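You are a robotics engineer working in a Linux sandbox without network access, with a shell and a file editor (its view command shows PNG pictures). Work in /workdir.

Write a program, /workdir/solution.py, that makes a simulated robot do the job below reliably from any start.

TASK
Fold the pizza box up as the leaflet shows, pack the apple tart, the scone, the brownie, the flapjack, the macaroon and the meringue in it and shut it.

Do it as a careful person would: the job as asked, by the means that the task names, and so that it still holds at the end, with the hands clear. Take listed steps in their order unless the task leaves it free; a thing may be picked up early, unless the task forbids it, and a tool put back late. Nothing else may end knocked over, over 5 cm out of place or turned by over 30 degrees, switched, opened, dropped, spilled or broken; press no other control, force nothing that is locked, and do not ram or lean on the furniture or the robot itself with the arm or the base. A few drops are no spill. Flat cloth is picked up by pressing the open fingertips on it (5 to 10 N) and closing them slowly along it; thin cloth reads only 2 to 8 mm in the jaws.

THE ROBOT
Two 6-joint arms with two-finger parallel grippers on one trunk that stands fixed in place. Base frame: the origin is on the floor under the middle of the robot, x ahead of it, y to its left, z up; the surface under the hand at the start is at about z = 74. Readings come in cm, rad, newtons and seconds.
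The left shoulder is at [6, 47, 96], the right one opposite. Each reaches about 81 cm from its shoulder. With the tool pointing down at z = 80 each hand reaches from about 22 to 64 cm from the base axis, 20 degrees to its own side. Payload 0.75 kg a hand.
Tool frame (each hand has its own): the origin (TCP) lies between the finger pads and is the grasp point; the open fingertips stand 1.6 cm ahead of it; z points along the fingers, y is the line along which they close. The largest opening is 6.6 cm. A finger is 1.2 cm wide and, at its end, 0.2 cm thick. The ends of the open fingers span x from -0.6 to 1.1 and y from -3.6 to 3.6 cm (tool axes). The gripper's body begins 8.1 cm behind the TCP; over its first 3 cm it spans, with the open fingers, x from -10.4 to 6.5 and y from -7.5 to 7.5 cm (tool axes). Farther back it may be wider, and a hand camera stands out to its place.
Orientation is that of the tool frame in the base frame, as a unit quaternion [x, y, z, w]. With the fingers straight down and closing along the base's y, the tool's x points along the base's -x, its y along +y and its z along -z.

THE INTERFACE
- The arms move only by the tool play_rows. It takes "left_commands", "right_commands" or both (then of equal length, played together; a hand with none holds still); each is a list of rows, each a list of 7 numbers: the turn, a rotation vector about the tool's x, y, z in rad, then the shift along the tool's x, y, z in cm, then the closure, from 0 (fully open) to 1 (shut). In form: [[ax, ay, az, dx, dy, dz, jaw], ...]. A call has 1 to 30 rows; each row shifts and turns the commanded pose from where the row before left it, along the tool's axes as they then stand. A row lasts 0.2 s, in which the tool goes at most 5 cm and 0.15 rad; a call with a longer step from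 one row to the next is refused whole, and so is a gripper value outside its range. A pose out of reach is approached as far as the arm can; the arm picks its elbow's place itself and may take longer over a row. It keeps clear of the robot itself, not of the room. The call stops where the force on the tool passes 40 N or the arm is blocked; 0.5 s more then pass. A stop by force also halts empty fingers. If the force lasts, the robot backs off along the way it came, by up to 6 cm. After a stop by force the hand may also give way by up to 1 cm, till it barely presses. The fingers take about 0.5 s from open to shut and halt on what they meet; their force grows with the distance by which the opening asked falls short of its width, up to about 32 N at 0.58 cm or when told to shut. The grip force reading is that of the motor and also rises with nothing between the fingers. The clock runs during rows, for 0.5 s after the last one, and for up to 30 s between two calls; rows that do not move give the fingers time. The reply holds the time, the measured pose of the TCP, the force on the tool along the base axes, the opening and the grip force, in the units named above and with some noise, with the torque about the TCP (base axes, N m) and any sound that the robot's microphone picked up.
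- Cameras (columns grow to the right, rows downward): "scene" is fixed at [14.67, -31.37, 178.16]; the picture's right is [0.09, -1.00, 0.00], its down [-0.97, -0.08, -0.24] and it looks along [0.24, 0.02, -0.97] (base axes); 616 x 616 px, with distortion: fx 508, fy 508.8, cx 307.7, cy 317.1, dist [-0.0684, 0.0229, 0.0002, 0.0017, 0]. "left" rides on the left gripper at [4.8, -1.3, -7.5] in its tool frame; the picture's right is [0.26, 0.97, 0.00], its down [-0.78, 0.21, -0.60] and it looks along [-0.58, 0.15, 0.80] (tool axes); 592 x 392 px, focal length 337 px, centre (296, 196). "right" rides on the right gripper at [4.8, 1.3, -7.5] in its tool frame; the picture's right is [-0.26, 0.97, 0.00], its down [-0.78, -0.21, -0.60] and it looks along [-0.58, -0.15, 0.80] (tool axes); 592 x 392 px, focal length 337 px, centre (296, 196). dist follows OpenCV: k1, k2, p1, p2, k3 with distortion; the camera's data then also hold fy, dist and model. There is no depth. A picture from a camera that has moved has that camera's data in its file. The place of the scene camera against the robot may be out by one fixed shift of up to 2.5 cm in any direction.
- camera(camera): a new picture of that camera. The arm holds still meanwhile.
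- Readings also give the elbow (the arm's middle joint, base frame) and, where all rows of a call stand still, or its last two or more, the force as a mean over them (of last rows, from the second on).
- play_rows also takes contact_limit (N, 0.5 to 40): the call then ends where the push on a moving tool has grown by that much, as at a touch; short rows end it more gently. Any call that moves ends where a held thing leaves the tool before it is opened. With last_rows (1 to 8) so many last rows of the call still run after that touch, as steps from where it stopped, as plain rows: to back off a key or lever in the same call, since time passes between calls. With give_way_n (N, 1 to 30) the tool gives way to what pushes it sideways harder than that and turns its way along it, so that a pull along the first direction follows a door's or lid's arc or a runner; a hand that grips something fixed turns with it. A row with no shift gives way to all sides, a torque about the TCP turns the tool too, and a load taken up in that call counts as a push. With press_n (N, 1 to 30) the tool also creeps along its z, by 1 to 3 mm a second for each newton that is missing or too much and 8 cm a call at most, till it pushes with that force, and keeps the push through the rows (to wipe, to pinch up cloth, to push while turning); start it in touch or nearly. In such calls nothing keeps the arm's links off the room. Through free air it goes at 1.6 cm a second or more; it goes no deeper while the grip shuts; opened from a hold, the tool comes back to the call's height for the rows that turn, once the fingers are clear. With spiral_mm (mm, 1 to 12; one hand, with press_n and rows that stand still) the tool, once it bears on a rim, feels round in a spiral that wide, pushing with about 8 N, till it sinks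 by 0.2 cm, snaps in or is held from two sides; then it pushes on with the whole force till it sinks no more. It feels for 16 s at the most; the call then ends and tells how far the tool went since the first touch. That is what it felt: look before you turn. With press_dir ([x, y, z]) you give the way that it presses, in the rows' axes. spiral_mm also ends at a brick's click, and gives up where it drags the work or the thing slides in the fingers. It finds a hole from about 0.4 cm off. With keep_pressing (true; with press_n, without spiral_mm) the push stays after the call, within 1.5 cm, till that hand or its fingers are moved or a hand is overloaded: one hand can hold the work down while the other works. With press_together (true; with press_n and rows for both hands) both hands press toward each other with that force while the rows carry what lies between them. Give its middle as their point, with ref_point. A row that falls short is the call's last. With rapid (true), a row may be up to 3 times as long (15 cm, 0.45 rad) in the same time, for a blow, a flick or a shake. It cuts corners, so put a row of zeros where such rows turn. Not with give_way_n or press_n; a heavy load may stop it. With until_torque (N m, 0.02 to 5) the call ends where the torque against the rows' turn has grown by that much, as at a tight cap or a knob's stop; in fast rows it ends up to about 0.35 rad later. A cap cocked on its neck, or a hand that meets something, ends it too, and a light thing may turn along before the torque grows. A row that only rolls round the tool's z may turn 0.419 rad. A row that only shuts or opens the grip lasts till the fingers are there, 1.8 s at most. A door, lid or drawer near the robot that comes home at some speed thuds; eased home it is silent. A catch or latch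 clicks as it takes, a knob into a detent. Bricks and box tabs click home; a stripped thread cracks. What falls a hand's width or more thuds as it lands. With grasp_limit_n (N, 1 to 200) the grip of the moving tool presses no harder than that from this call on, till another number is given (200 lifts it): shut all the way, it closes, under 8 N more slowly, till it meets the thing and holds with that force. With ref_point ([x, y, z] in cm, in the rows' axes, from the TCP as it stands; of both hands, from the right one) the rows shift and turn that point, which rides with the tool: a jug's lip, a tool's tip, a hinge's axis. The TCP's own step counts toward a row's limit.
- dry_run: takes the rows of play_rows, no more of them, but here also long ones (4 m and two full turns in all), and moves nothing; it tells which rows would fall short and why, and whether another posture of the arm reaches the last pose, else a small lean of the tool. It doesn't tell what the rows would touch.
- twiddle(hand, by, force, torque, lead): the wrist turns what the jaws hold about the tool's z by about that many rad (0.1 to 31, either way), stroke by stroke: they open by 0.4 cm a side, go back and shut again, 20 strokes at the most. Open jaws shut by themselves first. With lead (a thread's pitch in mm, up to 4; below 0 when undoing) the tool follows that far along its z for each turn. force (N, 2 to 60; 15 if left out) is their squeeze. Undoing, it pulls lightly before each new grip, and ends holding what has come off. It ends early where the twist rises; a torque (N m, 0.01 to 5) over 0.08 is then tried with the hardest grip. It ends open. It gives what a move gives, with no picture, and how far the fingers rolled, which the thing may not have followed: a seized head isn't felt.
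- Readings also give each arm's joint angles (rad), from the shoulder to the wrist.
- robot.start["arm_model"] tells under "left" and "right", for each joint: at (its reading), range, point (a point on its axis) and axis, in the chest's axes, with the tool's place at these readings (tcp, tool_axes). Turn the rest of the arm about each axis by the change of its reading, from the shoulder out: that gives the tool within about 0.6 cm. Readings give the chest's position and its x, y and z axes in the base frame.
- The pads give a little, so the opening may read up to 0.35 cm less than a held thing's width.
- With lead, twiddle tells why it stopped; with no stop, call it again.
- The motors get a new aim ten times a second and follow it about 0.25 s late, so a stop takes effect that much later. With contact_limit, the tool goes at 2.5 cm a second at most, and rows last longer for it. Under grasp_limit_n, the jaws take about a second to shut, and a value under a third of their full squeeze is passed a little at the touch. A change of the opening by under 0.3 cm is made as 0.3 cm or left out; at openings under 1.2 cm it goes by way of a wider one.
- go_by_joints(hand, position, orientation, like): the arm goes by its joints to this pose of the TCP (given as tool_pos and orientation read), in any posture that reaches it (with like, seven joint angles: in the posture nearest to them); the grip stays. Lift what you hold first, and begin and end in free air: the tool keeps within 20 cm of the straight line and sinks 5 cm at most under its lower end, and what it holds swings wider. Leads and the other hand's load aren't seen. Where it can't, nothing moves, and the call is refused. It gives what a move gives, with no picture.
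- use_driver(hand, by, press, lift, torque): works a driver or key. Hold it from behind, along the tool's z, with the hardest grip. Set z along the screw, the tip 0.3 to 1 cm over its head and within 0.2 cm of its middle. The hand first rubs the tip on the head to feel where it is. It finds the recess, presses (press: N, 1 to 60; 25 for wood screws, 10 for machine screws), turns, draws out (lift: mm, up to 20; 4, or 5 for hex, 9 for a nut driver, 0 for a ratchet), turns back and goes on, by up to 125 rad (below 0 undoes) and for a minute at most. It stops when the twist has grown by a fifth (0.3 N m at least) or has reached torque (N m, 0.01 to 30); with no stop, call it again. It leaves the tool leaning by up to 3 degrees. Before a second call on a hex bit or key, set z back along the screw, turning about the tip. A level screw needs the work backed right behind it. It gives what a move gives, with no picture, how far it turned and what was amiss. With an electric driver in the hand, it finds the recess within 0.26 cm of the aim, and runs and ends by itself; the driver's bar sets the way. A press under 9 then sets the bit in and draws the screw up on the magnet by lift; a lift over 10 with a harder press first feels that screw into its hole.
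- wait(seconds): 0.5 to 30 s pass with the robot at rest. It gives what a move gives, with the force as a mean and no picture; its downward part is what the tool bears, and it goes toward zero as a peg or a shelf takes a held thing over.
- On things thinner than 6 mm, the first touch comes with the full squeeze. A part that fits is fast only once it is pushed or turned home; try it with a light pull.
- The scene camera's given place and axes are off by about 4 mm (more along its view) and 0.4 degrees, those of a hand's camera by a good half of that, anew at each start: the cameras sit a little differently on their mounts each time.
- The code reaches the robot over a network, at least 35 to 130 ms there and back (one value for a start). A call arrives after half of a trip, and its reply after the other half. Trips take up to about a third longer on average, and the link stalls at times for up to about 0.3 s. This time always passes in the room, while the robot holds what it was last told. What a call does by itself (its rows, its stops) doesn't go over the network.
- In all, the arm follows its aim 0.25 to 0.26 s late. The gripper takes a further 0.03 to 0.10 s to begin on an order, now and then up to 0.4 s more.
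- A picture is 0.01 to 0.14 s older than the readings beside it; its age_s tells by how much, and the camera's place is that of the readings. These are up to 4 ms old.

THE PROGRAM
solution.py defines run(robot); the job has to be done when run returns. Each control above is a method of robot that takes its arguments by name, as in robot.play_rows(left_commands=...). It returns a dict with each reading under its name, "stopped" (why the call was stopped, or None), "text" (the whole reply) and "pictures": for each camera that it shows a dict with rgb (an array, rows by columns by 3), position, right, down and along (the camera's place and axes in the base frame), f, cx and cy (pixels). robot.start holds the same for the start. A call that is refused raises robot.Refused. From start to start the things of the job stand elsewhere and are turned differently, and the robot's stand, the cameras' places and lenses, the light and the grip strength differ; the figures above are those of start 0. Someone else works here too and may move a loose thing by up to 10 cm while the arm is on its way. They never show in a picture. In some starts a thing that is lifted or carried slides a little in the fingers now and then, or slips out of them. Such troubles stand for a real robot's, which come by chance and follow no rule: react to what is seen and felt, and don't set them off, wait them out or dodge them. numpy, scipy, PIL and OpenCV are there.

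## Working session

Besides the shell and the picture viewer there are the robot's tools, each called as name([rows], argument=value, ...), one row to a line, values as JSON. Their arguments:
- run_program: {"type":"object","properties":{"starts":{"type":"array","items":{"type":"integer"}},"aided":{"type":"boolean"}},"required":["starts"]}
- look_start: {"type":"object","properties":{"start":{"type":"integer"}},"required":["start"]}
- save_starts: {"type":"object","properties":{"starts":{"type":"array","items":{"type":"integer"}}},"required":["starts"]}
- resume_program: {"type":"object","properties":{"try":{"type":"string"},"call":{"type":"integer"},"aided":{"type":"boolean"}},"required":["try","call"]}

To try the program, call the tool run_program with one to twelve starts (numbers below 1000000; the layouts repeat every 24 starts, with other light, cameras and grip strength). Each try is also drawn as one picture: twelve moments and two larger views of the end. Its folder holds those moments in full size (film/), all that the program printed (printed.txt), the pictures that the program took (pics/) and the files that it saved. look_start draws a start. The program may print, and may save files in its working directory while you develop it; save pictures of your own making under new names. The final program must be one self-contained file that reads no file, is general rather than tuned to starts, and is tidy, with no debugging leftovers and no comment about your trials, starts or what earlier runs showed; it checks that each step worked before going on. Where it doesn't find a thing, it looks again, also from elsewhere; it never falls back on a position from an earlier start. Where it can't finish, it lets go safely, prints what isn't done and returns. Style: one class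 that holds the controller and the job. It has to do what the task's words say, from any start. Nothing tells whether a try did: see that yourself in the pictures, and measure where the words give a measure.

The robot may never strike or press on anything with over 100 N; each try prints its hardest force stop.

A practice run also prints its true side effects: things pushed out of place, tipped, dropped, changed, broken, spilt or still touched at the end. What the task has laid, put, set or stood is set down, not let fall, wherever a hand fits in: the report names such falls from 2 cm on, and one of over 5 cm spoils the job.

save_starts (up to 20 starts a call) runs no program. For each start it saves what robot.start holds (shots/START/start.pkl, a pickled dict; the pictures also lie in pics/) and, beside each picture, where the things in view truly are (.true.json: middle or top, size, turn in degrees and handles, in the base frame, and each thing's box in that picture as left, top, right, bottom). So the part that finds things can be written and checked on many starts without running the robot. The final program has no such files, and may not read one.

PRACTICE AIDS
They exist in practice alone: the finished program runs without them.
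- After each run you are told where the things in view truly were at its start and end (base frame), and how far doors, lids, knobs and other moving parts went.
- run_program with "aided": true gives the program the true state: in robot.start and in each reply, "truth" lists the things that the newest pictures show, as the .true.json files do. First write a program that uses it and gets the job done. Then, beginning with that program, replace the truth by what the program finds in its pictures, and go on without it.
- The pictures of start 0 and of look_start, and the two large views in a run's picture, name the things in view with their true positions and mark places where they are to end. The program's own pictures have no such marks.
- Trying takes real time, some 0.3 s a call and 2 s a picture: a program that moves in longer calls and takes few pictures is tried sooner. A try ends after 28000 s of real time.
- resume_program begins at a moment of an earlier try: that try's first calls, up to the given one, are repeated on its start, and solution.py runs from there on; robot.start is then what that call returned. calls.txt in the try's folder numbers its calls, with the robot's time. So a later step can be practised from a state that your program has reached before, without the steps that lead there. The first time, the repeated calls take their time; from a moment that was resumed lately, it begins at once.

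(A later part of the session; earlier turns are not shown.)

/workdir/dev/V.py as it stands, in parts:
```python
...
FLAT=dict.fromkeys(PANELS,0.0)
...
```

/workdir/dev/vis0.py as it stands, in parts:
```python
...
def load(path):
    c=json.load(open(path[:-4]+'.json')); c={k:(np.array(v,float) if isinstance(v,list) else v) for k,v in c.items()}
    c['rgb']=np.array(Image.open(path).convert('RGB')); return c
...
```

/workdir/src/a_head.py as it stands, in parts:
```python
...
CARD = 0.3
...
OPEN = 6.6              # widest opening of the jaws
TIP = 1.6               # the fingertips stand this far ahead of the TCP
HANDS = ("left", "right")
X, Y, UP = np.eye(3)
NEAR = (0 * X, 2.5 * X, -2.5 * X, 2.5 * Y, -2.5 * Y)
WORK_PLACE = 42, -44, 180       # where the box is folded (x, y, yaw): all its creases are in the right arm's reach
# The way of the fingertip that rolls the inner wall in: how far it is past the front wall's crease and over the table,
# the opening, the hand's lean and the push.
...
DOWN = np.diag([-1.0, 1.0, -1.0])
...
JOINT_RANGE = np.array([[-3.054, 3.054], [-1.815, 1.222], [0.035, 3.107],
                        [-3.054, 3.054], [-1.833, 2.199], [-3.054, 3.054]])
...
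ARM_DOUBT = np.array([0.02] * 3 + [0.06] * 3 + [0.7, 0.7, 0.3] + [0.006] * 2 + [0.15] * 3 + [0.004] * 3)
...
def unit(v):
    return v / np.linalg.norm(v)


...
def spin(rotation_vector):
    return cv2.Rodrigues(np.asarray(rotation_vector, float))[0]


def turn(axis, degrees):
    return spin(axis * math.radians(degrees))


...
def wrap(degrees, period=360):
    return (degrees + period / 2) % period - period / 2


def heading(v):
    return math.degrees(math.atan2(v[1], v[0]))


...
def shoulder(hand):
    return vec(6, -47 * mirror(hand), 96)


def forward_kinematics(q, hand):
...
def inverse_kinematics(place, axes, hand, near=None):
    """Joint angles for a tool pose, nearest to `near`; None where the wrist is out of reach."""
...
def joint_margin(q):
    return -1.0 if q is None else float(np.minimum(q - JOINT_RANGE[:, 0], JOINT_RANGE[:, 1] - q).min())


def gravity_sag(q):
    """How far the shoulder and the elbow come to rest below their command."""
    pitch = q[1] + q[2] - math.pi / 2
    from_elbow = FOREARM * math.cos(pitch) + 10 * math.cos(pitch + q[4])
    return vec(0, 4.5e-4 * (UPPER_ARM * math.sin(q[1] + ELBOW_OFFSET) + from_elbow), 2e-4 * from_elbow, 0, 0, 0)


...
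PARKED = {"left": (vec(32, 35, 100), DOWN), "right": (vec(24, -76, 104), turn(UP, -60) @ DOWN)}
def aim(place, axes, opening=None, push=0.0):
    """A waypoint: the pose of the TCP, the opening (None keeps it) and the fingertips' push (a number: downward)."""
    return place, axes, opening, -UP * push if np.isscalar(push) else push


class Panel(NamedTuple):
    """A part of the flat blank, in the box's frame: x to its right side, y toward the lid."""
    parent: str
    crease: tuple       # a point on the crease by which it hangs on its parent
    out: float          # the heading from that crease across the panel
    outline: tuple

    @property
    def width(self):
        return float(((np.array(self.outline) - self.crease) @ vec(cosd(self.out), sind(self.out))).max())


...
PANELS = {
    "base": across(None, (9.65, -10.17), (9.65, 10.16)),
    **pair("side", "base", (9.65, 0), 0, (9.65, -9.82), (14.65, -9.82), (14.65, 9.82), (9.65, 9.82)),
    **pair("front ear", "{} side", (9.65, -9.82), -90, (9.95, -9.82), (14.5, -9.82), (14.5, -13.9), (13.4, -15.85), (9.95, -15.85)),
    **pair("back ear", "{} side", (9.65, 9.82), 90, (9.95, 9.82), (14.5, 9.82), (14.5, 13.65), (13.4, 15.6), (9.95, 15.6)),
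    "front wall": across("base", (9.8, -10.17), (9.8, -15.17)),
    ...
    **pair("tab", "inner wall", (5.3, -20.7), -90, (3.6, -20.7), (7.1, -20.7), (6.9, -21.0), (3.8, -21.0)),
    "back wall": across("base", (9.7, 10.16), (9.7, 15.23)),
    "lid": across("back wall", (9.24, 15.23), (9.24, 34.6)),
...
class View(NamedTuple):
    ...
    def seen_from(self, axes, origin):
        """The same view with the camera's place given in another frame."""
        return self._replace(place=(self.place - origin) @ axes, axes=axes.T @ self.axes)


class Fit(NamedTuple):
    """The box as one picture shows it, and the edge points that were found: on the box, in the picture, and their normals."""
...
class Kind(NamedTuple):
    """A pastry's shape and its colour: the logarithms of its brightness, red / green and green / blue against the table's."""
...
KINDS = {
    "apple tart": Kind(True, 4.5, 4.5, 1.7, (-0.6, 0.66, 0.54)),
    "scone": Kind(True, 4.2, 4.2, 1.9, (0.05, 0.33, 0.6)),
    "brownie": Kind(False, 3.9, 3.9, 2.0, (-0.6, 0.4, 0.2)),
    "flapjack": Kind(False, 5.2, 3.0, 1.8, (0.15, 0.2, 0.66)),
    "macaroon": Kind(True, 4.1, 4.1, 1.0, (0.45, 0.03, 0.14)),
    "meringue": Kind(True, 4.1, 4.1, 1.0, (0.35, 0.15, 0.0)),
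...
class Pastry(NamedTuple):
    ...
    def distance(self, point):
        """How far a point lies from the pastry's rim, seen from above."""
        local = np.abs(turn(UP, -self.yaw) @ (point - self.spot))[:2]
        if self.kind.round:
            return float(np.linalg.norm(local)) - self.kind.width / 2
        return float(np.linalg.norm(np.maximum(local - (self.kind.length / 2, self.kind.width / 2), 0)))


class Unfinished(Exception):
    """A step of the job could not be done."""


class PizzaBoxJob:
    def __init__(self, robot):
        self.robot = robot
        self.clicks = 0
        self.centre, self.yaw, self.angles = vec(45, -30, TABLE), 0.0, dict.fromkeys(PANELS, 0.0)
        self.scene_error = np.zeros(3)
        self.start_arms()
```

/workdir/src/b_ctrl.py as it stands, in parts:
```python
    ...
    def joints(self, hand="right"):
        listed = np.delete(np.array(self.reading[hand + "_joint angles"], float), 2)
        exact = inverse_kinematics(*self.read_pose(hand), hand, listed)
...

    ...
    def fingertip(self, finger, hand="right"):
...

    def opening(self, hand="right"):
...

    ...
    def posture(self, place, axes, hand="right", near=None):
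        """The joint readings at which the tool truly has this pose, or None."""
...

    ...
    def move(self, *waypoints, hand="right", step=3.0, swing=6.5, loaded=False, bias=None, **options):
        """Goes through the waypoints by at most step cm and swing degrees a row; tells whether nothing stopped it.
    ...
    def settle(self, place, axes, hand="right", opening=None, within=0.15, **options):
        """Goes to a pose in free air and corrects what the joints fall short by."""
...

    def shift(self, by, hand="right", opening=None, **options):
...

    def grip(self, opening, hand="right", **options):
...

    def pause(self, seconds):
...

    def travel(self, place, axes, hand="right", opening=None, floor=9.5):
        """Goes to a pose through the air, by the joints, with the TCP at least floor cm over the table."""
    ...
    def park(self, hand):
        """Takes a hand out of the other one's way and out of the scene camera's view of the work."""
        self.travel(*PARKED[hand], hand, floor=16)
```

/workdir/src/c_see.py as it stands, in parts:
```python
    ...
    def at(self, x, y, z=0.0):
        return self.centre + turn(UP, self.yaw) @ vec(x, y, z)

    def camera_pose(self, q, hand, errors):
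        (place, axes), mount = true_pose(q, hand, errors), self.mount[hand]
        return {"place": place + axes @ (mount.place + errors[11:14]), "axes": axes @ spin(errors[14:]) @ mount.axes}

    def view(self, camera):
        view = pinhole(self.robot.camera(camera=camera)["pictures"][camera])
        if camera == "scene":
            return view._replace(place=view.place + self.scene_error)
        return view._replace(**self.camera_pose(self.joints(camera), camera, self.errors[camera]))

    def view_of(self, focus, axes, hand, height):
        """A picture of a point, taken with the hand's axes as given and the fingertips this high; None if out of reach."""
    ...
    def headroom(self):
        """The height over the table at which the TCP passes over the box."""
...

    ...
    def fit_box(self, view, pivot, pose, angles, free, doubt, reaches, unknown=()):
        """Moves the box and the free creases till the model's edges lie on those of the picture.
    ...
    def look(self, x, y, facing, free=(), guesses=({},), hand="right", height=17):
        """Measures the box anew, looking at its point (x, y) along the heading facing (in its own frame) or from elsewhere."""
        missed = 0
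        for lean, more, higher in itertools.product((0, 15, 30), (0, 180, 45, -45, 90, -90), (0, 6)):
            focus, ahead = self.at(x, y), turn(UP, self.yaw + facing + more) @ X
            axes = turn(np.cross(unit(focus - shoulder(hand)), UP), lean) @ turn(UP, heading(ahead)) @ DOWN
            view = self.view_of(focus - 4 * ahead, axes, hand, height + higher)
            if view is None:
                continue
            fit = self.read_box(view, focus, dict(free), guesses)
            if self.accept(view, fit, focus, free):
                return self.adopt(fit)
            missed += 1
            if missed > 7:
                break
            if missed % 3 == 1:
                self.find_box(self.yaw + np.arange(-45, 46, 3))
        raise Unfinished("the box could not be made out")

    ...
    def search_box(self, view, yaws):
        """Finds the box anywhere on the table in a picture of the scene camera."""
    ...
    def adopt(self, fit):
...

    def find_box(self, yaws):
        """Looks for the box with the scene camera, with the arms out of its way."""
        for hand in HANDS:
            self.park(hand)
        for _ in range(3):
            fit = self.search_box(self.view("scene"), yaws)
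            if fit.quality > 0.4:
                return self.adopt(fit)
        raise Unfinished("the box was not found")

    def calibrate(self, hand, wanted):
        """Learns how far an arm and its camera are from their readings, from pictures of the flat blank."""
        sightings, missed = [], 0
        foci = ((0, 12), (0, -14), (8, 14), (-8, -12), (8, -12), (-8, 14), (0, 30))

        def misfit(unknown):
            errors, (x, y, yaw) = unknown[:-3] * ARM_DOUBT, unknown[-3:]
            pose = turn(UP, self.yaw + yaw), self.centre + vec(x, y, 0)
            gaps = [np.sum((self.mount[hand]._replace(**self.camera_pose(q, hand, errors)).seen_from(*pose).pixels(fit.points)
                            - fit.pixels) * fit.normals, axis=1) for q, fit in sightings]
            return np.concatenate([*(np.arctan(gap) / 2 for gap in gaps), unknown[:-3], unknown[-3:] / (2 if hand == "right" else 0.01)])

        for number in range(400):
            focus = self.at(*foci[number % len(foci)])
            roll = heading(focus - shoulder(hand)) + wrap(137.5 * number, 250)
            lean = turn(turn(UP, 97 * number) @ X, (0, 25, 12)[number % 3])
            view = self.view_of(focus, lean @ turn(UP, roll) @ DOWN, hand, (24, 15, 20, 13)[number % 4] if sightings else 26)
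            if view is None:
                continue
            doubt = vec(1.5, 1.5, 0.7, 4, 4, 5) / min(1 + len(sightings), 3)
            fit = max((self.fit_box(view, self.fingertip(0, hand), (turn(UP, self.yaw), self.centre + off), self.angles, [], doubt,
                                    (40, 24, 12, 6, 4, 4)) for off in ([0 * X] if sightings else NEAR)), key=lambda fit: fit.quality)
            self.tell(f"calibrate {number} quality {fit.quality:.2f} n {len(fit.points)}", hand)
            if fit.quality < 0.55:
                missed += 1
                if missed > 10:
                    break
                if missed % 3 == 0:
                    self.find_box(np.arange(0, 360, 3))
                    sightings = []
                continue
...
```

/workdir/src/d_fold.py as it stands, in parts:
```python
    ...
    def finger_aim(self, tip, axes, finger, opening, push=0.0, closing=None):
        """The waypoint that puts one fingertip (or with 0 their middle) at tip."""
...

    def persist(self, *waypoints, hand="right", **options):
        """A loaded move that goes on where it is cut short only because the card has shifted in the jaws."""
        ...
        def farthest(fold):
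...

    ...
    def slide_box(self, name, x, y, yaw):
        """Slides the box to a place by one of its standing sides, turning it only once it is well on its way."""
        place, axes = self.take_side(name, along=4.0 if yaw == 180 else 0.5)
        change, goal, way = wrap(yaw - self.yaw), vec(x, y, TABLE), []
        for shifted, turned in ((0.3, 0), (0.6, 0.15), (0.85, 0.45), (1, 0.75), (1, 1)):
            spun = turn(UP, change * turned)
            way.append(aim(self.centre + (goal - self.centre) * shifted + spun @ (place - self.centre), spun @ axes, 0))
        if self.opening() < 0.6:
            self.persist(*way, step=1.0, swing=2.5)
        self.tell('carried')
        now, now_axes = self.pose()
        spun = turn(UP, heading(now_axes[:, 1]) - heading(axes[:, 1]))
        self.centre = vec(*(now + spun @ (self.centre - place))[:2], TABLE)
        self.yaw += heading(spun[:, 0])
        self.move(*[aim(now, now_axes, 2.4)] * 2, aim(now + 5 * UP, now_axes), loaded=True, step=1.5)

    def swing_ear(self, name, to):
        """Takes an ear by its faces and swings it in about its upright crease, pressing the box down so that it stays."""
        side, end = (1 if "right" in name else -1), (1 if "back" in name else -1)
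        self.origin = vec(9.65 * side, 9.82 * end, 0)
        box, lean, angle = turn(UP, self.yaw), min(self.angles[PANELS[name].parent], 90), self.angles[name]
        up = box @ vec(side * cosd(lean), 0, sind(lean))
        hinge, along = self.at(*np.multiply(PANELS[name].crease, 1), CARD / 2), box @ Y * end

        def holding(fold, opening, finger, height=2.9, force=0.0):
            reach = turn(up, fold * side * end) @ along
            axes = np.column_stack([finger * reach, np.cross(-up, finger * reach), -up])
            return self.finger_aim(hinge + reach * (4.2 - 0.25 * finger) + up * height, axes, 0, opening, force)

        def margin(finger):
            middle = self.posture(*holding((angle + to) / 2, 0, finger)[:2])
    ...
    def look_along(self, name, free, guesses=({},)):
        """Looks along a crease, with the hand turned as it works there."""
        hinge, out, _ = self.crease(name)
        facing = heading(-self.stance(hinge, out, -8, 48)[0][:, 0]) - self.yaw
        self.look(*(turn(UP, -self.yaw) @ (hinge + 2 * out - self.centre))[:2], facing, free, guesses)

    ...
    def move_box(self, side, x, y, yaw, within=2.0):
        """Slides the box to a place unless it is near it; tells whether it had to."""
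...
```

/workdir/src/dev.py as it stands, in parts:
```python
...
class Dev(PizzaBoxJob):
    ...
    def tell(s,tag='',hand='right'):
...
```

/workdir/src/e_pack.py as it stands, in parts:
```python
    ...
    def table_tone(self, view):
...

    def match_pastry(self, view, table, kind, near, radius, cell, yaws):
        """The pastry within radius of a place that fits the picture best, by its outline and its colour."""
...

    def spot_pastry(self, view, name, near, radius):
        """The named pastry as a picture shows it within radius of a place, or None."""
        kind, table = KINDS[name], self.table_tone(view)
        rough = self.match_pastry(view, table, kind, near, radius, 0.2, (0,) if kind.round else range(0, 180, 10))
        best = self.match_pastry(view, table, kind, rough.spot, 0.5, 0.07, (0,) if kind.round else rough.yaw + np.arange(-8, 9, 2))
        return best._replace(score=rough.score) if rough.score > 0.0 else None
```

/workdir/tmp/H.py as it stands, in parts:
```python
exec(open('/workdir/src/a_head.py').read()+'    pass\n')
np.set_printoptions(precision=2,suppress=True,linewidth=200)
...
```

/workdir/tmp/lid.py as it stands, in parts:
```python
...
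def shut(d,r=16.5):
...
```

```bash
cd /workdir; ls dev; ls runs | tail -30 | tr '\n' ' '; grep -l "class Mock\|class Fake" dev/* tmp/*.py 2>/dev/null; cat runs/077*/log.txt | cut -c1-220 | tail -62
```

```text
P.py
V.py
kin.py
lg.sh
lib0.py
lib1.py
mont.py
vis0.py
069_start9 070_start9 071_start9 072_start9 073_start9 074_start9 075_start9 076_start9 077_start9 078_start14 078_start21 078_start5 079_start12 079_start14 079_start21 079_start5 080_start16 080_start2 080_start5 081_start16 081_start2 082_start2 083_start16 083_start2 084_start2 085_start2 086_start2 087_start2 088_start2 089_start2         Bw~32
885 off: op 3.98/0 F[0 1 -3] M[-0. -0.1 0. ] [-1.7 22.4 19.3][-1.7 18.5 18.7] box 38.2,-14.9,202.0 Rs=89 Wt=90 Iw=89 Rbe=90 Rw=93 Fl=72 Lid=-2 Lw=93
        Bw~30
lid 30.422873497528034 28.322873497528033
889 behind: op 0.00/25 F[6 -2 -3] M[-0. 0.1 0. ] [0. 20.1 7.7][0. 20.1 7.7] box 38.2,-14.9,202.0 Rs=89 Wt=90 Iw=89 Rbe=90 Rw=93 Fl=72 Lid=-2 Lw=93
        Bw~30
890 push: op 0.00/26 F[-1 -1 2] M[0. 0.1 0. ] [0. -5.7 20.6][0. -5.7 20.6] box 38.2,-14.8,202.0 Rs=89 Wt=90 Iw=89 Rbe=90 Rw=93 Fl=72 Lid=20 Lw=93
        Bw~90
894 ajar: op 0.00/25 F[0 -2 1] M[0. 0.1 0. ] [-0. -5.8 20.4][-0. -5.8 20.4] box 38.2,-14.9,202.5 Rs=89 Rbe=90 Rw=93 Fl=72 Lid=21 Bw=90 Lbe=90 Lw=93
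        Bw~91
895 push: op 0.00/25 F[-3 -3 1] M[-0. 0.1 -0. ] [-0.3 -14. 13.3][-0.3 -14. 13.3] box 38.2,-14.5,203.2 Rs=89 Wt=90 Iw=89 Rw=93 Fl=72 Lid=60 Ls=89 Lw=93
        Bw~91
896 slid: op 0.00/25 F[1 1 2] M[-0. -0.1 -0. ] [-0.3 -9.1 10. ][-0.3 -9.1 10. ] box 38.2,-14.5,203.1 Rs=89 Wt=90 Rw=93 Fl=72 Lid=64 Bw=90 Ls=89 Lw=93
        Bw~91
sign 1 0.24543779638529895
sign -1 0.24543779638529895
898 block: op 3.89/0 F[4 -7 0] M[0.1 0. 0. ] [-0.1 -16.3 11.6][-0.1 -20. 10.5] box 38.2,-14.5,203.1 Rs=89 Wt=90 Iw=89 Rw=93 Fl=72 Lid=70 Bw=90 Lw=93
        Bw~91
900 backstop: op 0.00/26 F[3 0 0] M[0. 0. 0.1] [0. 0.4 3.9][0. 0.4 3.9] box 38.1,-14.4,203.0 Wt=90 Iw=89 Rbe=90 Fl=72 Lid=69 Bw=90 Lbe=90 Lw=93
        Bw~90
901 tuck 22 1.2: op 3.92/0 F[-5 7 2] M[-0. -0.1 0. ] [-0.2 -15. 11.7][-0.2 -18.8 10.5] box 38.1,-14.4,203.0 Wt=90 Iw=89 Rbe=90 Fl=91 Lid=69 Bw=89 Lbe=90 Lw=93
        Bw~89
902 tuck 21 0.5: op 3.92/0 F[-1 1 2] M[0.2 0.1 -0. ] [-0.2 -14.3 11.4][-0.2 -18. 10.2] box 38.1,-14.4,203.0 Wt=90 Iw=89 Rbe=90 Fl=110 Lid=70 Bw=89 Lbe=90 Lw=93
        Bw~88
903 tuck 20 0: op 3.92/2 F[0 1 4] M[0.1 0.1 0. ] [-0.2 -14.2 10.7][-0.2 -17.9 9.5] box 38.1,-14.4,203.0 Wt=90 Iw=89 Rbe=90 Fl=114 Lid=73 Bw=88 Lbe=90 Lw=93
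        Bw~88
904 tuck 16 0: op 3.92/1 F[4 -6 -1] M[0.1 0. -0. ] [-0.2 -14.7 9. ][-0.2 -18.3 7.5] box 38.1,-14.4,203.0 Wt=90 Iw=89 Rbe=90 Fl=112 Lid=80 Bw=87 Lbe=90 Lw=93
        Bw~87
905 tuck 13 0: op 3.92/1 F[3 -4 -1] M[0.1 0.1 -0. ] [-0.2 -14.8 8.1][-0.2 -18.3 6.5] box 38.1,-14.4,203.0 Wt=90 Iw=89 Rbe=90 Fl=112 Lid=84 Bw=87 Lbe=90 Lw=93
        Bw~87
906 tuck 10 0: op 3.92/0 F[3 -4 -2] M[0.1 0.1 -0. ] [-0.2 -15. 7.5][-0.1 -18.4 5.6] box 38.1,-14.4,203.0 Wt=90 Iw=89 Rbe=90 Fl=111 Lid=86 Bw=87 Lbe=90 Lw=93
        Bw~87
907 tuck 7.5 0: op 3.92/1 F[1 -3 1] M[0.2 0.1 -0. ] [-0.2 -15.1 6.9][-0.1 -18.4 4.9] box 38.1,-14.4,203.0 Wt=90 Iw=89 Rbe=90 Fl=111 Lid=88 Bw=87 Lbe=90 Lw=93
        Bw~87
tilt 30.689835073314313
908 roll 24: op 4.26/1 F[-3 4 1] M[-0.1 0. 0. ] [-0.2 -15. 7. ][-0.2 -18.9 5.3] box 38.1,-14.4,203.0 Wt=90 Iw=89 Rbe=90 Fl=103 Lid=87 Bw=88 Lbe=90 Lw=93
        Bw~88
909 roll 18: op 4.96/0 F[-3 4 0] M[-0.2 -0.1 -0. ] [-0.3 -14.6 7.1][-0.3 -19.4 5.6] box 38.0,-14.1,203.0 Wt=90 Iw=89 Rbe=89 Fl=91 Lid=87 Bw=87 Lbe=90 Lw=93
        Bw~87
910 roll 18: op 5.80/0 F[4 -7 3] M[0.1 0.2 0. ] [-0.3 -13.8 7.3][-0.2 -19.3 5.5] box 37.8,-13.5,203.0 Wt=90 Iw=89 Rbe=89 Fl=91 Lid=86 Bw=87 Lbe=89 Lw=93
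        Bw~86
911 withdrawn: op 5.85/0 F[2 -5 -2] M[0. -0. -0.] [-0.2 -15. 9.3][-0. -20.6 7.5] box 37.3,-12.6,202.0 Wt=90 Iw=89 Rbe=89 Fl=91 Lid=86 Bw=87 Lbe=89 Lw=93
        Bw~87
912 wait: op 5.85/0 F[3 -5 -2] M[-0. -0. 0.] [-0.2 -15.1 9.4][-0. -20.6 7.6] box 37.3,-12.6,202.0 Wt=90 Iw=89 Rbe=89 Fl=91 Lid=86 Bw=87 Lbe=89 Lw=93
        Bw~87
915 over: op 0.00/25 F[-3 -5 0] M[0.1 -0. -0. ] [0.3 -15.2 11.1][0.3 -15.2 11.1] box 37.3,-12.6,202.6 Rs=89 Wt=90 Iw=89 Rw=93 Fl=91 Lid=86 Ls=89 Lw=93
        Bw~87
916 press 7.5: op 0.00/25 F[0 0 1] M[-0.1 0.1 -0. ] [-0.1 -15.2 7.7][-0.1 -15.2 7.7] box 37.3,-12.6,202.6 Rs=89 Wt=90 Iw=89 Rw=93 Fl=91 Lid=86 Ls=89 Lw=93
        Bw~87
917 press 6.5: op 0.00/25 F[0 0 2] M[-0.1 0. -0. ] [-0. -15.1 6.8][-0. -15.1 6.8] box 37.3,-12.6,202.6 Rs=89 Wt=90 Iw=89 Rw=93 Fl=90 Lid=87 Ls=89 Lw=93
        Bw~87
918 press 5.8: op 0.00/25 F[1 1 1] M[-0.1 0.1 -0. ] [-0.1 -15.2 6.1][-0.1 -15.2 6.1] box 37.3,-12.6,202.6 Rs=89 Wt=90 Iw=89 Rw=93 Fl=89 Lid=90 Ls=89 Lw=93
        Bw~87
919 press 5.3: op 0.00/25 F[-1 1 2] M[-0.1 0.1 -0. ] [-0.1 -15.1 5.5][-0.1 -15.1 5.5] box 37.3,-12.6,202.6 Rs=89 Wt=90 Iw=89 Rw=93 Fl=88 Lid=92 Ls=89 Lw=93
        Bw~87
920 press: op 0.00/25 F[1 1 10] M[-0.1 0.2 -0. ] [0.2 -15. 4.8][0.2 -15. 4.8] box 37.3,-12.6,202.6 Rs=90 Wt=90 Iw=89 Rw=93 Fl=86 Lid=94 Ls=90 Lw=93
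        Bw~88
921 off: op 0.00/25 F[1 0 -2] M[0.1 -0.1 -0. ] [0. -15.2 11.9][0. -15.2 11.9] box 37.3,-12.6,202.2 Rs=90 Wt=90 Iw=89 Rw=93 Fl=86 Lid=94 Ls=90 Lw=93
        Bw~88
922 end: op 0.00/25 F[1 1 -2] M[0. -0. -0.] [-0.2 -15.3 12.5][-0.2 -15.3 12.5] box 37.3,-12.6,202.2 Rs=90 Wt=90 Iw=89 Rw=93 Fl=86 Lid=94 Ls=90 Lw=93
        Bw~88
925 final: op 0.00/25 F[2 -3 1] M[-0.1 -0.1 -0. ] [35.8 43.7 28.6][35.8 43.7 28.6] box 37.3,-12.6,202.0 Wt=90
```

```bash
cd /workdir; python3 - <<'E'
p='/workdir/src/a_head.py'; s=open(p).read()
s=s.replace('''Kind(True, 4.5, 4.5, 1.7,''','Kind(True, 4.3, 4.3, 1.6,').replace('Kind(True, 4.2, 4.2, 1.9,','Kind(True, 4.3, 4.3, 1.8,').replace('Kind(False, 3.9, 3.9, 2.0,','Kind(False, 4.0, 4.0, 2.0,')
s=s.replace('Kind(True, 4.1, 4.1, 1.0,','Kind(True, 4.3, 4.3, 1.0,')
s=s.replace('''# The way of the fingertip''','''LID_PLACE = 41, -6, 190         # where it is shut: both arms reach it
CELLS = [(x, y) for y in (4.4, -3.4) for x in (5.7, 0, -5.7)]       # the pastries' places in the box
# The way of the fingertip''')
s=s.replace('''        self.scene_error = np.zeros(3)
''','''        self.scene_pose = {}                    # the scene camera's place and axes, once they are measured
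        self.loose, self.packed = {}, {}        # the pastries on the table, and the places of those in the box
''')
open(p,'w').write(s)

p='/workdir/src/c_see.py'; s=open(p).read()
s=s.replace('''            return view._replace(place=view.place + self.scene_error)
''','''            return view._replace(**self.scene_pose)
''')
a=s.index('    def find_box(self, yaws):')
s=s[:a]+'''    def find_box(self, yaws):
        """Looks for the box with the scene camera, with the arms out of its way; returns the picture and the fit."""
        for hand in HANDS:
            self.park(hand)
        for _ in range(3):
            view = self.view("scene")
            fit = self.search_box(view, yaws)
            if fit.quality > 0.4:
                self.adopt(fit)
                return view, fit
        raise Unfinished("the box was not found")

    def sight_box(self, view, hand, count):
        """The box's edges in the picture of an arm that has been measured by only so many others."""
        doubt = vec(1.5, 1.5, 0.7, 4, 4, 5) / min(1 + count, 3)
        return max((self.fit_box(view, self.fingertip(0, hand), (turn(UP, self.yaw), self.centre + off), self.angles, [], doubt,
                                 (40, 24, 12, 6, 4, 4)) for off in ([0 * X] if count else NEAR)), key=lambda fit: fit.quality)

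    def calibrate(self, hand, wanted, foci, sight):
        """Learns how far an arm and its camera are from their readings, from pictures of known things at these foci."""
        sightings, missed = [], 0

        def misfit(unknown):
            errors, (x, y, yaw) = unknown[:-3] * ARM_DOUBT, unknown[-3:]
            pose = turn(UP, self.yaw + yaw), self.centre + vec(x, y, 0)
            gaps = [np.sum((self.mount[hand]._replace(**self.camera_pose(q, hand, errors)).seen_from(*pose).pixels(fit.points)
                            - fit.pixels) * fit.normals, axis=1) for q, fit in sightings]
            return np.concatenate([*(np.arcsinh(gap) / 2 for gap in gaps), unknown[:-3], unknown[-3:] / (2 if hand == "right" else 0.01)])

        for number in range(600):
            focus = self.at(*foci[number % len(foci)])
            roll = heading(focus - shoulder(hand)) + wrap(137.5 * number, 250)
            lean = turn(turn(UP, 97 * number) @ X, (0, 25, 12)[number % 3])
            view = self.view_of(focus, lean @ turn(UP, roll) @ DOWN, hand, (24, 15, 20, 13)[number % 4] if sightings else 26)
            if view is None:
                continue
            fit = sight(view, hand, len(sightings))
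            self.tell(f"calibrate {number} quality {fit.quality:.2f} n {len(fit.points)}", hand)
            if fit.quality < 0.55:
                missed += 1
                if missed > 10:
                    break
                if missed % 3 == 0 and hand == "right":
                    self.find_box(np.arange(0, 360, 3))
                    sightings = []
                continue
            sightings.append((self.joints(hand), fit))
            unknown = np.concatenate([self.errors[hand] / ARM_DOUBT, np.zeros(3)])
            unknown = optimize.least_squares(misfit, unknown).x
            self.errors[hand] = unknown[:-3] * ARM_DOUBT
            self.centre, self.yaw = self.centre + vec(*unknown[-3:-1], 0), self.yaw + unknown[-1]
            if len(sightings) == wanted:
                return
        if len(sightings) < 3:
            raise Unfinished(f"the {hand} hand's camera made out too little")

    def take_bearings(self):
        """Finds the flat blank and measures the right arm and the scene camera against it."""
        self.find_box(np.arange(0, 360, 3))
        self.calibrate("right", 8, ((0, 12), (0, -14), (8, 14), (-8, -12), (8, -12), (-8, 14), (0, 30)), self.sight_box)
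        centre, yaw = self.centre, self.yaw
        view, fit = self.find_box(yaw + np.arange(-45, 46, 3))
        if np.linalg.norm(self.centre - centre) < 4.5 and abs(wrap(self.yaw - yaw)) < 3:
            seen = view.seen_from(*fit.pose)
            self.scene_pose = {"place": centre + turn(UP, yaw) @ seen.place, "axes": turn(UP, yaw) @ seen.axes}
            self.centre, self.yaw = centre, yaw
'''
s=s.replace('''        return self.centre + turn(UP, self.yaw) @ vec(x, y, z)
''','''        return self.centre + turn(UP, self.yaw) @ vec(x, y, z)

    def on_box(self, point):
        return (point - self.centre) @ turn(UP, self.yaw)
''')
s=s.replace('''            if missed % 3 == 1:
''','''            if missed % 3 == 1 and self.closure["left"] < 1:
''')
open(p,'w').write(s)

p='/workdir/src/d_fold.py'; s=open(p).read()
s=s.replace("self.look(*(turn(UP, -self.yaw) @ (hinge + 2 * out - self.centre))[:2], facing, free, guesses)","self.look(*self.on_box(hinge + 2 * out)[:2], facing, free, guesses)")
s=s.replace("along=4.0 if yaw == 180 else 0.5","along=1.0 if self.packed else 4.0").replace("*np.multiply(PANELS[name].crease, 1)","*PANELS[name].crease")
open(p,'w').write(s)

p='/workdir/src/e_pack.py'; s=open(p).read()
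a=s.index('    def spot_pastry(')
s=s[:a]+'''    def spot_pastry(self, view, name, near, radius):
        """What looks most like the named pastry in a picture, within radius of a place."""
        kind, table = KINDS[name], self.table_tone(view)
        rough = self.match_pastry(view, table, kind, near, radius, 0.2, (0,) if kind.round else range(0, 180, 10))
        best = self.match_pastry(view, table, kind, rough.spot, 0.5, 0.07, (0,) if kind.round else rough.yaw + np.arange(-8, 9, 2))
        return best._replace(score=rough.score)

    def survey(self):
        """Finds the loose pastries: with the scene camera and, where that leaves a doubt, with the right hand's."""
        def views():
            yield self.find_box(self.yaw + np.arange(-45, 46, 3))[0]
            for focus in (vec(x, y, TABLE) for y in (0, -18, -40) for x in (54, 36)):
                roll = turn(UP, heading(focus - shoulder("right")))
                tries = (self.view_of(focus, roll @ turn(Y, -lean) @ DOWN, "right", 24) for lean in (-12, 0, 12, 24))
                yield from itertools.islice(filter(None, tries), 1)

        seen, found = [], {}
        for view in views():
            seen += [(name, self.spot_pastry(view, name, vec(46, -22, TABLE), 42)) for name in KINDS]
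            found = {}
            for name, pastry in sorted(seen, key=lambda one: -one[1].score):
                if (name not in found and pastry.score > (0.62 if name in self.packed else 0.38)
                        and all(other.distance(pastry.spot) > 0.5 for other in found.values())):
                    found[name] = pastry
            if all(name in self.packed or name in found and found[name].score > 0.55 for name in KINDS):
                break
        self.loose = {name: pastry for name, pastry in found.items() if np.abs(self.on_box(pastry.spot)).max() > 9}
        self.packed = {name: self.on_box(found[name].spot) if name in found else self.packed[name]
                       for name in {*found, *self.packed} - {*self.loose}}

    def sight_pastries(self, view, hand, count):
        """The pastries' rims in the picture of an arm that has been measured by only so many others."""
        points, pixels, normals = [], [], []
        for name, known in self.loose.items():
            seen = self.spot_pastry(view, name, known.spot, 6 if count < 2 else 2.5)
            rim = np.array([point for point, _ in known.rim()]) + known.kind.rim_height * UP
            if seen.score > 0.58:
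                middle = view.pixels(seen.spot + rim.mean(0))
                points += [self.on_box(known.spot + point) for point in rim]
                pixels += list(view.pixels(seen.spot + rim))
                normals += [unit(pixel - middle) / 3 for pixel in view.pixels(seen.spot + rim)]
        return Fit((), {}, float(len(points) > 24), *map(np.array, (points, pixels, normals)))

    # ---------------------------------------------------------------- packing

    def grasp_axes(self, jaw, tilt):
        """The hand's axes with the jaws closing along the heading jaw and the fingers tilted about that line."""
        return turn(UP, jaw - 90) @ turn(Y, -tilt) @ DOWN

    def grasp_place(self, spot, axes):
        """The TCP's place for a pastry that stands at spot, with the fingertips' lowest corner just over its foot."""
        height = max(0.6 * axes[2, 0], -1.1 * axes[2, 0]) - TIP * axes[2, 2] + 0.45
        return vec(*(spot - axes[:, 2] * (1.2 - height) / axes[2, 2] - 0.25 * axes[:, 0])[:2], spot[2] + height)

    def reachable(self, place, axes, hand):
        """Whether the arm gets there, and 7 cm higher, without being stretched out or near a joint's stop."""
        postures = [self.posture(place + UP * up, axes, hand) for up in (0, 7)]
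        return all(joint_margin(q) > 0.1 and q[2] > 0.42 and q[4] > 0.15 for q in postures)

    def best_grasp(self, name, hands, steepest):
        """The cheapest way to take a loose pastry with room for the fingers, or None."""
        pastry, found = self.loose[name], []
        ways = ([(jaw, pastry.kind.width) for jaw in range(-180, 180, 15)] if pastry.kind.round else
                [(pastry.yaw + quarter, pastry.kind.width if quarter % 180 else pastry.kind.length) for quarter in (0, 90, 180, 270)])
        for hand, (jaw, width) in itertools.product(hands, ways):
            for tilt in range(0, steepest + 1, 3):
                axes = self.grasp_axes(jaw, tilt)
                if self.reachable(self.grasp_place(pastry.spot, axes), axes, hand):
                    fingers = [pastry.spot + axes @ vec(0, side * min(OPEN, width + 2) / 2, -back) for side in (-1, 1) for back in (0, 3)]
                    room = min([self.loose[other].distance(finger) for other in self.loose if other != name for finger in fingers] + [2.0])
                    askew = abs(wrap(jaw - 90 - heading(pastry.spot - shoulder(hand))))
                    found.append(Grasp(tilt + 20 * (2 - room) ** 2 + askew / 15 + 12 * (width > 5) + 4 * (hand == "left"), hand, jaw, tilt, width))
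                    break
        return min(found, default=None)

    def holds(self, grasp):
        return abs(self.opening(grasp.hand) - grasp.width + 0.2) < 0.9

    def pick(self, name, grasp):
        """Takes a pastry gently, after a close look at it; tells whether it is in the jaws."""
        hand, pastry, wide = grasp.hand, self.loose[name], min(OPEN, grasp.width + 2.1)
        axes = self.grasp_axes(grasp.jaw, grasp.tilt)
        self.park("left" if hand == "right" else "right")
        self.travel(self.grasp_place(pastry.spot, axes) + axes @ vec(2.2, 0, -7), axes, hand, opening=OPEN, floor=9)
        self.pause(0.5)
        seen = self.spot_pastry(self.view(hand), name, pastry.spot, 2.4)
        self.tell(f'close look {name} {seen.score:.2f} {seen.spot - pastry.spot}', hand)
        if seen.score < 0.38 or np.linalg.norm(seen.spot - pastry.spot) > 2:
            return False
        axes = turn(UP, 0 if pastry.kind.round else np.clip(wrap(seen.yaw - pastry.yaw, 90), -12, 12)) @ axes
        place = self.grasp_place(seen.spot, axes)
        self.settle(place + 3 * UP, axes, hand, opening=wide)
        self.move(aim(place, axes), hand=hand, step=1.0)
        self.tell('astride', hand)
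        self.grip(0, hand, grasp_limit_n=3)
        self.tell('gripped', hand)
        return self.holds(grasp)

    def carry(self, grasp, spot, jaw):
        """Carries the held pastry low over the table and sets it down at a spot; tells whether it got there."""
        hand, (start, start_axes) = grasp.hand, self.pose(grasp.hand)
        axes = self.grasp_axes(jaw, grasp.tilt)
        place = self.grasp_place(spot, axes)
        place[2] = start[2] + spot[2] - TABLE
        stages = [(place, 3.2)]
        if spot[2] > TABLE:
            stages = [(self.centre + 19 * unit((start - self.centre) * (1, 1, 0)) + (start[2] - TABLE) * UP, 3.2), (place, 6.2)]
        for to, clear in stages:
            for _ in range(3):
                if not self.holds(grasp) or self.travel(to + clear * UP, axes, hand, floor=to[2] + clear - TABLE):
                    break
        self.tell('over', hand)
        there = self.holds(grasp) and np.linalg.norm((self.pose(hand)[0] - place)[:2]) < 1.5
        if there:
            self.move(aim(place + UP, axes), hand=hand, step=1.5)
            self.move(aim(place, axes), hand=hand, step=0.4)
            self.tell('down', hand)
            there = self.holds(grasp)
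            self.grip(self.opening(hand) + 1.1, hand)
            self.shift(6.2 * UP, hand, step=1.5)
        return there

    def free_place(self, places, taken, wanted):
        """The first of the places that is as far as wanted from all taken ones, else the farthest."""
        return max(places, key=lambda place: min([wanted] + [np.linalg.norm(np.subtract(place, other[:2])) for other in taken]))

    def fetch(self, name):
        """Puts a pastry in the box or, if it lies too far off for that, nearer to it; tells whether all went as meant."""
        near = self.best_grasp(name, ["right"], 15)
        grasp = near if near and near.cost < 45 else self.best_grasp(name, HANDS, 45)
        if grasp is None:
            raise Unfinished(f"the {name} is out of reach")
        if not self.pick(name, grasp):
            return False
        pastry = self.loose.pop(name)
        if grasp.hand == "right" and grasp.tilt <= 15:
            cell = self.free_place([*CELLS, *itertools.product(range(-6, 7), range(-5, 6))], self.packed.values(), 5.3)
            done = self.carry(grasp, self.at(*cell, CARD), self.yaw - 90)
            self.packed.update({name: vec(*cell, 0)} if done else {})
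            return done
        spot = vec(*self.free_place([(x, y) for y in (-2, -7, 3) for x in (38, 33, 43)], [other.spot for other in self.loose.values()], 9), TABLE)
        jaw = heading(spot - shoulder(grasp.hand)) + 90
        self.loose[name] = pastry._replace(spot=spot, yaw=pastry.yaw + jaw - grasp.jaw)
        return self.carry(grasp, spot, jaw)

    def put_down(self, hand):
        """Lowers what a hand may still hold to the table, opens the jaws and lifts the hand."""
        place, axes = self.pose(hand)
        if self.closure[hand] == 1 and self.opening(hand) > 2:
            self.move(aim(vec(*place[:2], self.grasp_place(vec(0, 0, TABLE + CARD), axes)[2]), axes), hand=hand, step=0.8, contact_limit=12)
        self.grip(min(OPEN, self.opening(hand) + 1.5), hand)
        self.shift(max(TABLE + 9 - self.pose(hand)[0][2], 0) * UP, hand, step=1.5)

    def pack(self):
        """Packs the pastries, those nearest to the right arm first."""
        self.survey()
        self.calibrate("left", 6, [self.on_box(pastry.spot)[:2] for pastry in self.loose.values()] or [(0, 0)], self.sight_pastries)
        for _ in range(24):
            name = min(self.loose, key=lambda name: np.linalg.norm(self.loose[name].spot - shoulder("right")), default=None)
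            if name is None or not self.fetch(name):
                for hand in HANDS:
                    self.put_down(hand)
                self.survey()
                if not self.loose:
                    break
                self.look(0, 0, 180)
        missing = [name for name in KINDS if name not in self.packed]
        if missing:
            raise Unfinished("not packed: " + ", ".join(missing))
'''
open(p,'w').write(s)
p='/workdir/src/a_head.py'; s=open(p).read()
s=s.replace('''class Unfinished''','''class Grasp(NamedTuple):
    cost: float
    hand: str
    jaw: float          # the heading along which the jaws close
    tilt: float
    width: float


class Unfinished''')
open(p,'w').write(s)
p='/workdir/src/b_ctrl.py'; s=open(p).read()
s=s.replace('''        self.travel(*PARKED[hand], hand, floor=16)''','''        if np.linalg.norm(self.pose(hand)[0] - PARKED[hand][0]) > 3:
            self.travel(*PARKED[hand], hand, floor=max(16, self.headroom()))''')
open(p,'w').write(s)
E
```

```text
(no output)
```

```bash
cd /workdir; cat > src/f_lid.py <<'E'

    # ---------------------------------------------------------------- shutting the box

    def on_lid(self, wall, slope, along, inward=0.0, x=0.0):
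        """The point that far along the lid and inward from it, with the back wall and the lid at these angles to the table."""
        return self.at(*(vec(x, 10.16, CARD / 2) + turn(X, wall) @ Y * 5.07 + turn(X, slope) @ vec(0, along, inward)))

    def lid_axes(self, roll):
        """A hand's axes across the lid's creases, with its wrist leaning toward the box's front by roll."""
        return turn(UP, self.yaw) @ turn(X, 180 + roll)

    def hold_box(self):
        """The left hand takes the near side and presses it down."""
        place, axes, *_ = self.finger_aim(self.at(9.65, -4.3, 3.2), self.grasp_axes(self.yaw + 180, 45), 0, 2.3)
        self.travel(place + 4 * UP, axes, "left", opening=2.3, floor=11)
        self.settle(place + 3 * UP, axes, "left")
        self.move(aim(place, axes), hand="left", step=1.0)
        self.tell('astride', 'left')
        self.grip(0, "left", grasp_limit_n=200)
        self.move(aim(*self.goal["left"][:2], 0, 5), hand="left", loaded=True)
        self.tell('held', 'left')

    def let_box_go(self):
        self.move(aim(*self.goal["left"][:2]), hand="left", loaded=True)
        self.grip(2.2, "left")
        self.shift(UP - 9 * self.pose("left")[1][:, 2], "left", step=1.5)

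    def lift_lid(self):
        """Creases the back wall by lifting the lid by its flap, and leaves it half raised."""
        def holding(slope, lag=0.0, opening=0.0, radius=1.8, pull=0.0):
            axes = self.lid_axes(slope + self.angles["flap"] - 90 - lag)
            return self.finger_aim(self.on_lid(0.9 * slope, slope, 19.37, x=-2) - radius * axes[:, 2], axes, 0, opening,
                                   turn(UP, self.yaw) @ turn(X, slope) @ Y * pull)

        start = self.angles["back wall"] + self.angles["lid"]
        self.travel(*holding(start, 0, 4, 5)[:2], opening=4, floor=self.headroom())
        self.move(holding(start, 0, 4), step=1.5)
        self.tell('astride')
        self.grip(0, grasp_limit_n=200)
        self.tell('gripped')
        for chunk in np.array_split(np.linspace(start, 100, 31)[1:], 3):
            self.persist(*(holding(slope, np.interp(slope, (0, 20, 70, 100), (0, 8, 12, 24)), pull=np.interp(slope, (10, 30), (0, 1.5)))
                           for slope in chunk))
            self.tell(f'lift {chunk[-1]:.0f}')
        self.pause(2)
        self.persist(*(holding(slope, np.interp(slope, (55, 96), (-15, 20))) for slope in range(96, 44, -3)))
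        self.tell('back')
        self.move(*[holding(45, 0, 3)] * 2, holding(45, 0, 3, 7), loaded=True, step=1.5)
        self.tell('off')
        self.angles["back wall"] = max(start, 30.0)

    def lower_lid(self):
        """Pushes the lid over from behind, and keeps it down with its flap just over the front wall."""
        def behind(slope, along=16.5, clear=0.0):
            return self.finger_aim(self.on_lid(min(np.interp(slope, (30, 110), (30, 90)), slope), slope, along, -0.35 - clear),
                                   self.lid_axes(-np.interp(slope, (30, 60, 110, 165), (50, 42, 30, 0))), 0, 0)

        start = min(self.angles["back wall"] + self.angles["lid"] - 6, 140)
        place, axes, *_ = behind(start, 24, 2.5)
        self.travel(place + 8 * UP, axes, opening=0, floor=self.headroom() + 4)
        self.move(behind(start, 24, 2.5), behind(start, clear=2.5), step=1.5, grasp_limit_n=200)
        self.tell('behind')
        if self.closure["left"] == 1:
            self.move(*map(behind, np.linspace(start, 112, 22)), loaded=True)
            self.tell('push 112')
            self.let_box_go()
            start = 112
        self.move(*map(behind, np.linspace(start, 152, 9)), loaded=True, step=1.0)
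        self.tell('push 152')
        self.move(self.finger_aim(self.on_lid(90, 153, 10, -0.3), self.lid_axes(-35), 0, 0), loaded=True, step=1.0)
        self.tell('slid')

    def tuck_flap(self):
        """The left hand's fingers bend the flap under the lid and bring both down, while the right hand backs the box."""
        def astride(slope, ahead, clear=0.0):
            axes = self.lid_axes(slope - 141)
            return self.finger_aim(self.on_lid(90, slope, 16.7 + ahead, 1.07) - clear * axes[:, 2], axes, 0, 3.9)

        def backing(behind, height):
            return self.finger_aim(self.at(0, 10.16 + behind, height), self.lid_axes(-35), 0, 0)

        self.travel(*astride(152, 4.6, 2.5)[:2], "left", opening=3.9, floor=14)
        self.move(astride(152, 2.6, 1), astride(158, 2.4), hand="left", step=1.0)
        self.tell('block', 'left')
        self.move(backing(3, 8.2), backing(1.5, 4), step=2)
        self.settle(*backing(0.3, 4)[:2])
        self.tell('backstop')
        for slope, ahead in ((158, 1.2), (159, 0.5), (160, 0), (164, 0), (167, 0), (170, 0), (172.5, 0)):
            self.move(astride(slope, ahead), hand="left", loaded=True, step=0.6)
            self.tell(f'tuck {slope}', 'left')
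        upper = self.fingertip(-1, "left")
        self.move(*(self.finger_aim(upper, self.lid_axes(roll), -1, opening) for roll, opening in ((24, 4.4), (18, 5.0))),
                  hand="left", loaded=True, step=0.6)
        self.tell('rolled', 'left')
        self.shift(self.lid_axes(18) @ vec(0, 0.8, -3.5), "left", step=0.6)
        self.tell('withdrawn', 'left')
        self.move(backing(2.5, 11), step=1.5)
        self.park("left")

    def press_lid(self):
        def pressing(height, push=0.0):
            return self.finger_aim(self.at(0, -7, height), self.lid_axes(-20), 0, 0, push)

        self.travel(*pressing(11)[:2], opening=0, floor=12)
        self.move(pressing(8), step=1.0)
        self.move(pressing(5.4), pressing(5.1, 5), loaded=True, step=0.5)
        self.tell('pressed')
        self.move(pressing(12), loaded=True, step=1.0)
        self.tell('off')

    def shut_box(self):
        """Folds the back wall up and the lid down, with the wings and the flap inside."""
        self.look_along("right side", {})
        self.move_box("right side", *LID_PLACE, within=1.5)
        self.look(0, 8, 180)
        self.park("right")
        self.calibrate("left", 5, ((0, 0), (8, -6), (0, -8), (8, 6), (-6, -6)), self.sight_box)
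        self.park("left")
        for _ in range(7):
            slope = self.angles["back wall"] + self.angles["lid"]
            if slope > 174:
                return
            if slope < 100 and self.closure["left"] < 1:
                self.hold_box()
            if slope < 20:
                self.lift_lid()
                self.look(0, 22, 180, {"back wall": (3, 54), "flap": (45, 96)}, height=24)
                continue
            if slope < 165:
                self.lower_lid()
                self.tuck_flap()
            self.press_lid()
            self.angles.update({"back wall": 89.0, "lid": 91.0, "flap": 88.0})
            self.look(0, -3, 180, {"lid": (30, 96)}, height=26)
        raise Unfinished("the lid does not stay shut")

    # ---------------------------------------------------------------- the job

    def run(self):
        steps = {"finding the blank": self.take_bearings, "folding the box": self.fold_box,
                 "packing the pastries": self.pack, "shutting the box": self.shut_box}
        for number, step in enumerate(steps.values()):
            try:
                step()
            except (Unfinished, self.robot.Refused) as trouble:
                print(f"Not done: {', '.join([*steps][number:])}: {trouble}.")
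                break
        else:
            print("The box is folded, packed and shut.")
        for hand in HANDS:
            try:
                self.put_down(hand)
                self.park(hand)
            except (Unfinished, self.robot.Refused) as trouble:
                print(f"The {hand} hand is not clear of the work: {trouble}.")
E
cat > src/run.py <<'E'


def run(robot):
    PizzaBoxJob(robot).run()
E
python3 - <<'E'
p='/workdir/src/e_pack.py'; s=open(p).read()
s=s.replace('''                self.look(0, 0, 180)
        missing''','''        missing''')
s=s.replace("def best_grasp(self, name, hands, steepest):","def best_grasp(self, name, hands, tilts):").replace("for tilt in range(0, steepest + 1, 3):","for tilt in tilts:")
s=s.replace('''self.best_grasp(name, ["right"], 15)''','''self.best_grasp(name, ["right"], range(0, 16, 3))''').replace("self.best_grasp(name, HANDS, 45)","self.best_grasp(name, HANDS, range(15, 46, 3))")
s=s.replace("for y in (-2, -7, 3) for x in (38, 33, 43)]","for y in (-2, -6, 2) for x in (36, 31, 40)]")
open(p,'w').write(s)
p='/workdir/src/a_head.py'; s=open(p).read()
s=s.replace("(5.7, 0, -5.7)","(5.5, 0, -5.5)")
open(p,'w').write(s)
E
cat > dev/mock.py <<'E'
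exec(open('/workdir/dev/V.py').read())
class Mock:
    class Refused(Exception): pass
    def __init__(s):
        st=pickle.load(open('/workdir/shots/0/start.pkl','rb')); s.r=dict(st); s.start=st; s.t=0; s.worst=[]; s.tag=''; s.held={h:0 for h in HANDS}
        s.p={h:(vec(*st[h+'_tool_pos']),Rotation.from_quat(st[h+'_orientation']).as_matrix()) for h in HANDS}
        s.q={h:np.delete(vec(*st[h+'_joint angles']),2) for h in HANDS}
    def play_rows(s,**k):
        for h in HANDS:
            for row in k.get(h+'_commands',[]):
                p,R=s.p[h]; s.p[h]=p,R=p+R@vec(*row[3:6]),R@spin(row[:3]); s.t+=0.2
                q=inverse_kinematics(p,R,h,s.q[h]); 
                s.worst.append((joint_margin(q),None if q is None else abs(q[4]),s.tag,h,p,q)); s.q[h]=s.q[h] if q is None else q
                p2,R2=forward_kinematics(s.q[h]+gravity_sag(s.q[h]),h)
                s.r={**s.r,h+'_tool_pos':p2,h+'_orientation':Rotation.from_matrix(R2).as_quat(),h+'_joint angles':np.insert(s.q[h]+gravity_sag(s.q[h]),2,0),h+'_opening':max(OPEN*(1-row[6]),s.held[h])}
        s.t+=0.6; s.r={**s.r,'stopped':None,'text':'','time':s.t}; return s.r
    def wait(s,seconds): s.t+=seconds; return s.r
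    def camera(s,camera): return s.start
class MJ(PizzaBoxJob):
    verbose=False
    def tell(s,tag='',hand='right'):
        s.robot.tag=tag
        if s.verbose: print(tag,hand,np.round(s.on_box(s.fingertip(-1,hand)),1),np.round(s.on_box(s.fingertip(1,hand)),1),np.round(s.joints(hand),2))
FOLDED={**FLAT,**{k:90. for k in PANELS if k not in ('base','back wall','lid') and 'tab' not in k},'flap':70.}
E
cat > tmp/m1.py <<'E'
exec(open('/workdir/dev/mock.py').read())
def trial(x,y,yaw,verbose=False):
    r=Mock(); j=MJ(r); j.verbose=verbose; j.park('left'); j.park('right'); j.angles=dict(FOLDED); j.centre,j.yaw=vec(x,y,TABLE),yaw; r.worst=[]
    try:
        j.hold_box(); j.lift_lid(); j.lower_lid(); j.tuck_flap(); j.press_lid()
    except Unfinished as e: return -1,r.tag
    w=min(r.worst,key=lambda w:w[0]); w2=min(r.worst,key=lambda w:w[1] or 0)
    return round(w[0],2),w[2],w[3][0],int(np.argmin(np.minimum(w[5]-JOINT_RANGE[:,0],JOINT_RANGE[:,1]-w[5]))) if w[5] is not None else None,round(w2[1] or 0,2),w2[2]
print(trial(41,-6,190,True))
for yaw in (180,190,200):
    for x in (38,41,44):
        for y in (-13,-9,-5): print(x,y,yaw,trial(x,y,yaw))
E
python3 tmp/m1.py
```

```text
astride left [10.7 -3.8  3.6] [ 8.4 -3.8  3.6] [ 1.01  0.66  1.8   1.85  0.28 -2.14]
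held left [ 9.9 -4.8  2.4] [ 9.9 -4.8  2.4] [ 1.01  0.67  1.82  1.84  0.28 -2.14]
astride right [-2.  37.1  1.2] [-2.  33.4  2.5] [-0.01  0.63  1.7   0.43  0.93 -0.47]
gripped right [-2.  35.2  1.8] [-2.  35.2  1.8] [-0.01  0.63  1.7   0.43  0.93 -0.47]
lift 33 right [-2.5 31.  16.5] [-2.5 31.  16.5] [ 0.29  0.34  1.59 -0.09  1.2   0.16]
lift 67 right [-2.3 19.5 24.2] [-2.3 19.5 24.2] [ 0.73  0.59  1.05 -0.54  1.82  0.52]
(-1, 'lift 67')
38 -13 180 (-0.18, 'lift 67', 'r', 4, np.float64(0.35), 'astride')
38 -9 180 (-1, 'lift 67')
38 -5 180 (-1, 'lift 67')
41 -13 180 (-1, 'lift 67')
41 -9 180 (-1, 'lift 67')
41 -5 180 (-1, 'lift 67')
44 -13 180 (-1, 'lift 67')
44 -9 180 (-1, 'lift 67')
44 -5 180 (-1, 'lift 67')
38 -13 190 (-0.02, 'lift 67', 'r', 4, np.float64(0.18), 'astride')
38 -9 190 (-1, 'lift 67')
38 -5 190 (-1, 'lift 67')
41 -13 190 (-0.09, 'lift 67', 'r', 4, np.float64(0.23), 'push 112')
41 -9 190 (-1, 'lift 67')
41 -5 190 (-1, 'lift 67')
44 -13 190 (-1, 'lift 67')
44 -9 190 (-1, 'lift 67')
44 -5 190 (-1, 'lift 67')
38 -13 200 (0.13, 'lift 67', 'r', 4, np.float64(0.03), 'push 112')
38 -9 200 (-1.0, 'lift 67', 'r', None, 0, 'lift 67')
38 -5 200 (-1, 'lift 67')
41 -13 200 (0.11, 'lift 67', 'r', 4, np.float64(0.08), 'push 112')
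41 -9 200 (-1, 'lift 67')
41 -5 200 (-1, 'lift 67')
44 -13 200 (-1, 'off')
44 -9 200 (-1, 'lift 67')
44 -5 200 (-1, 'lift 67')
```

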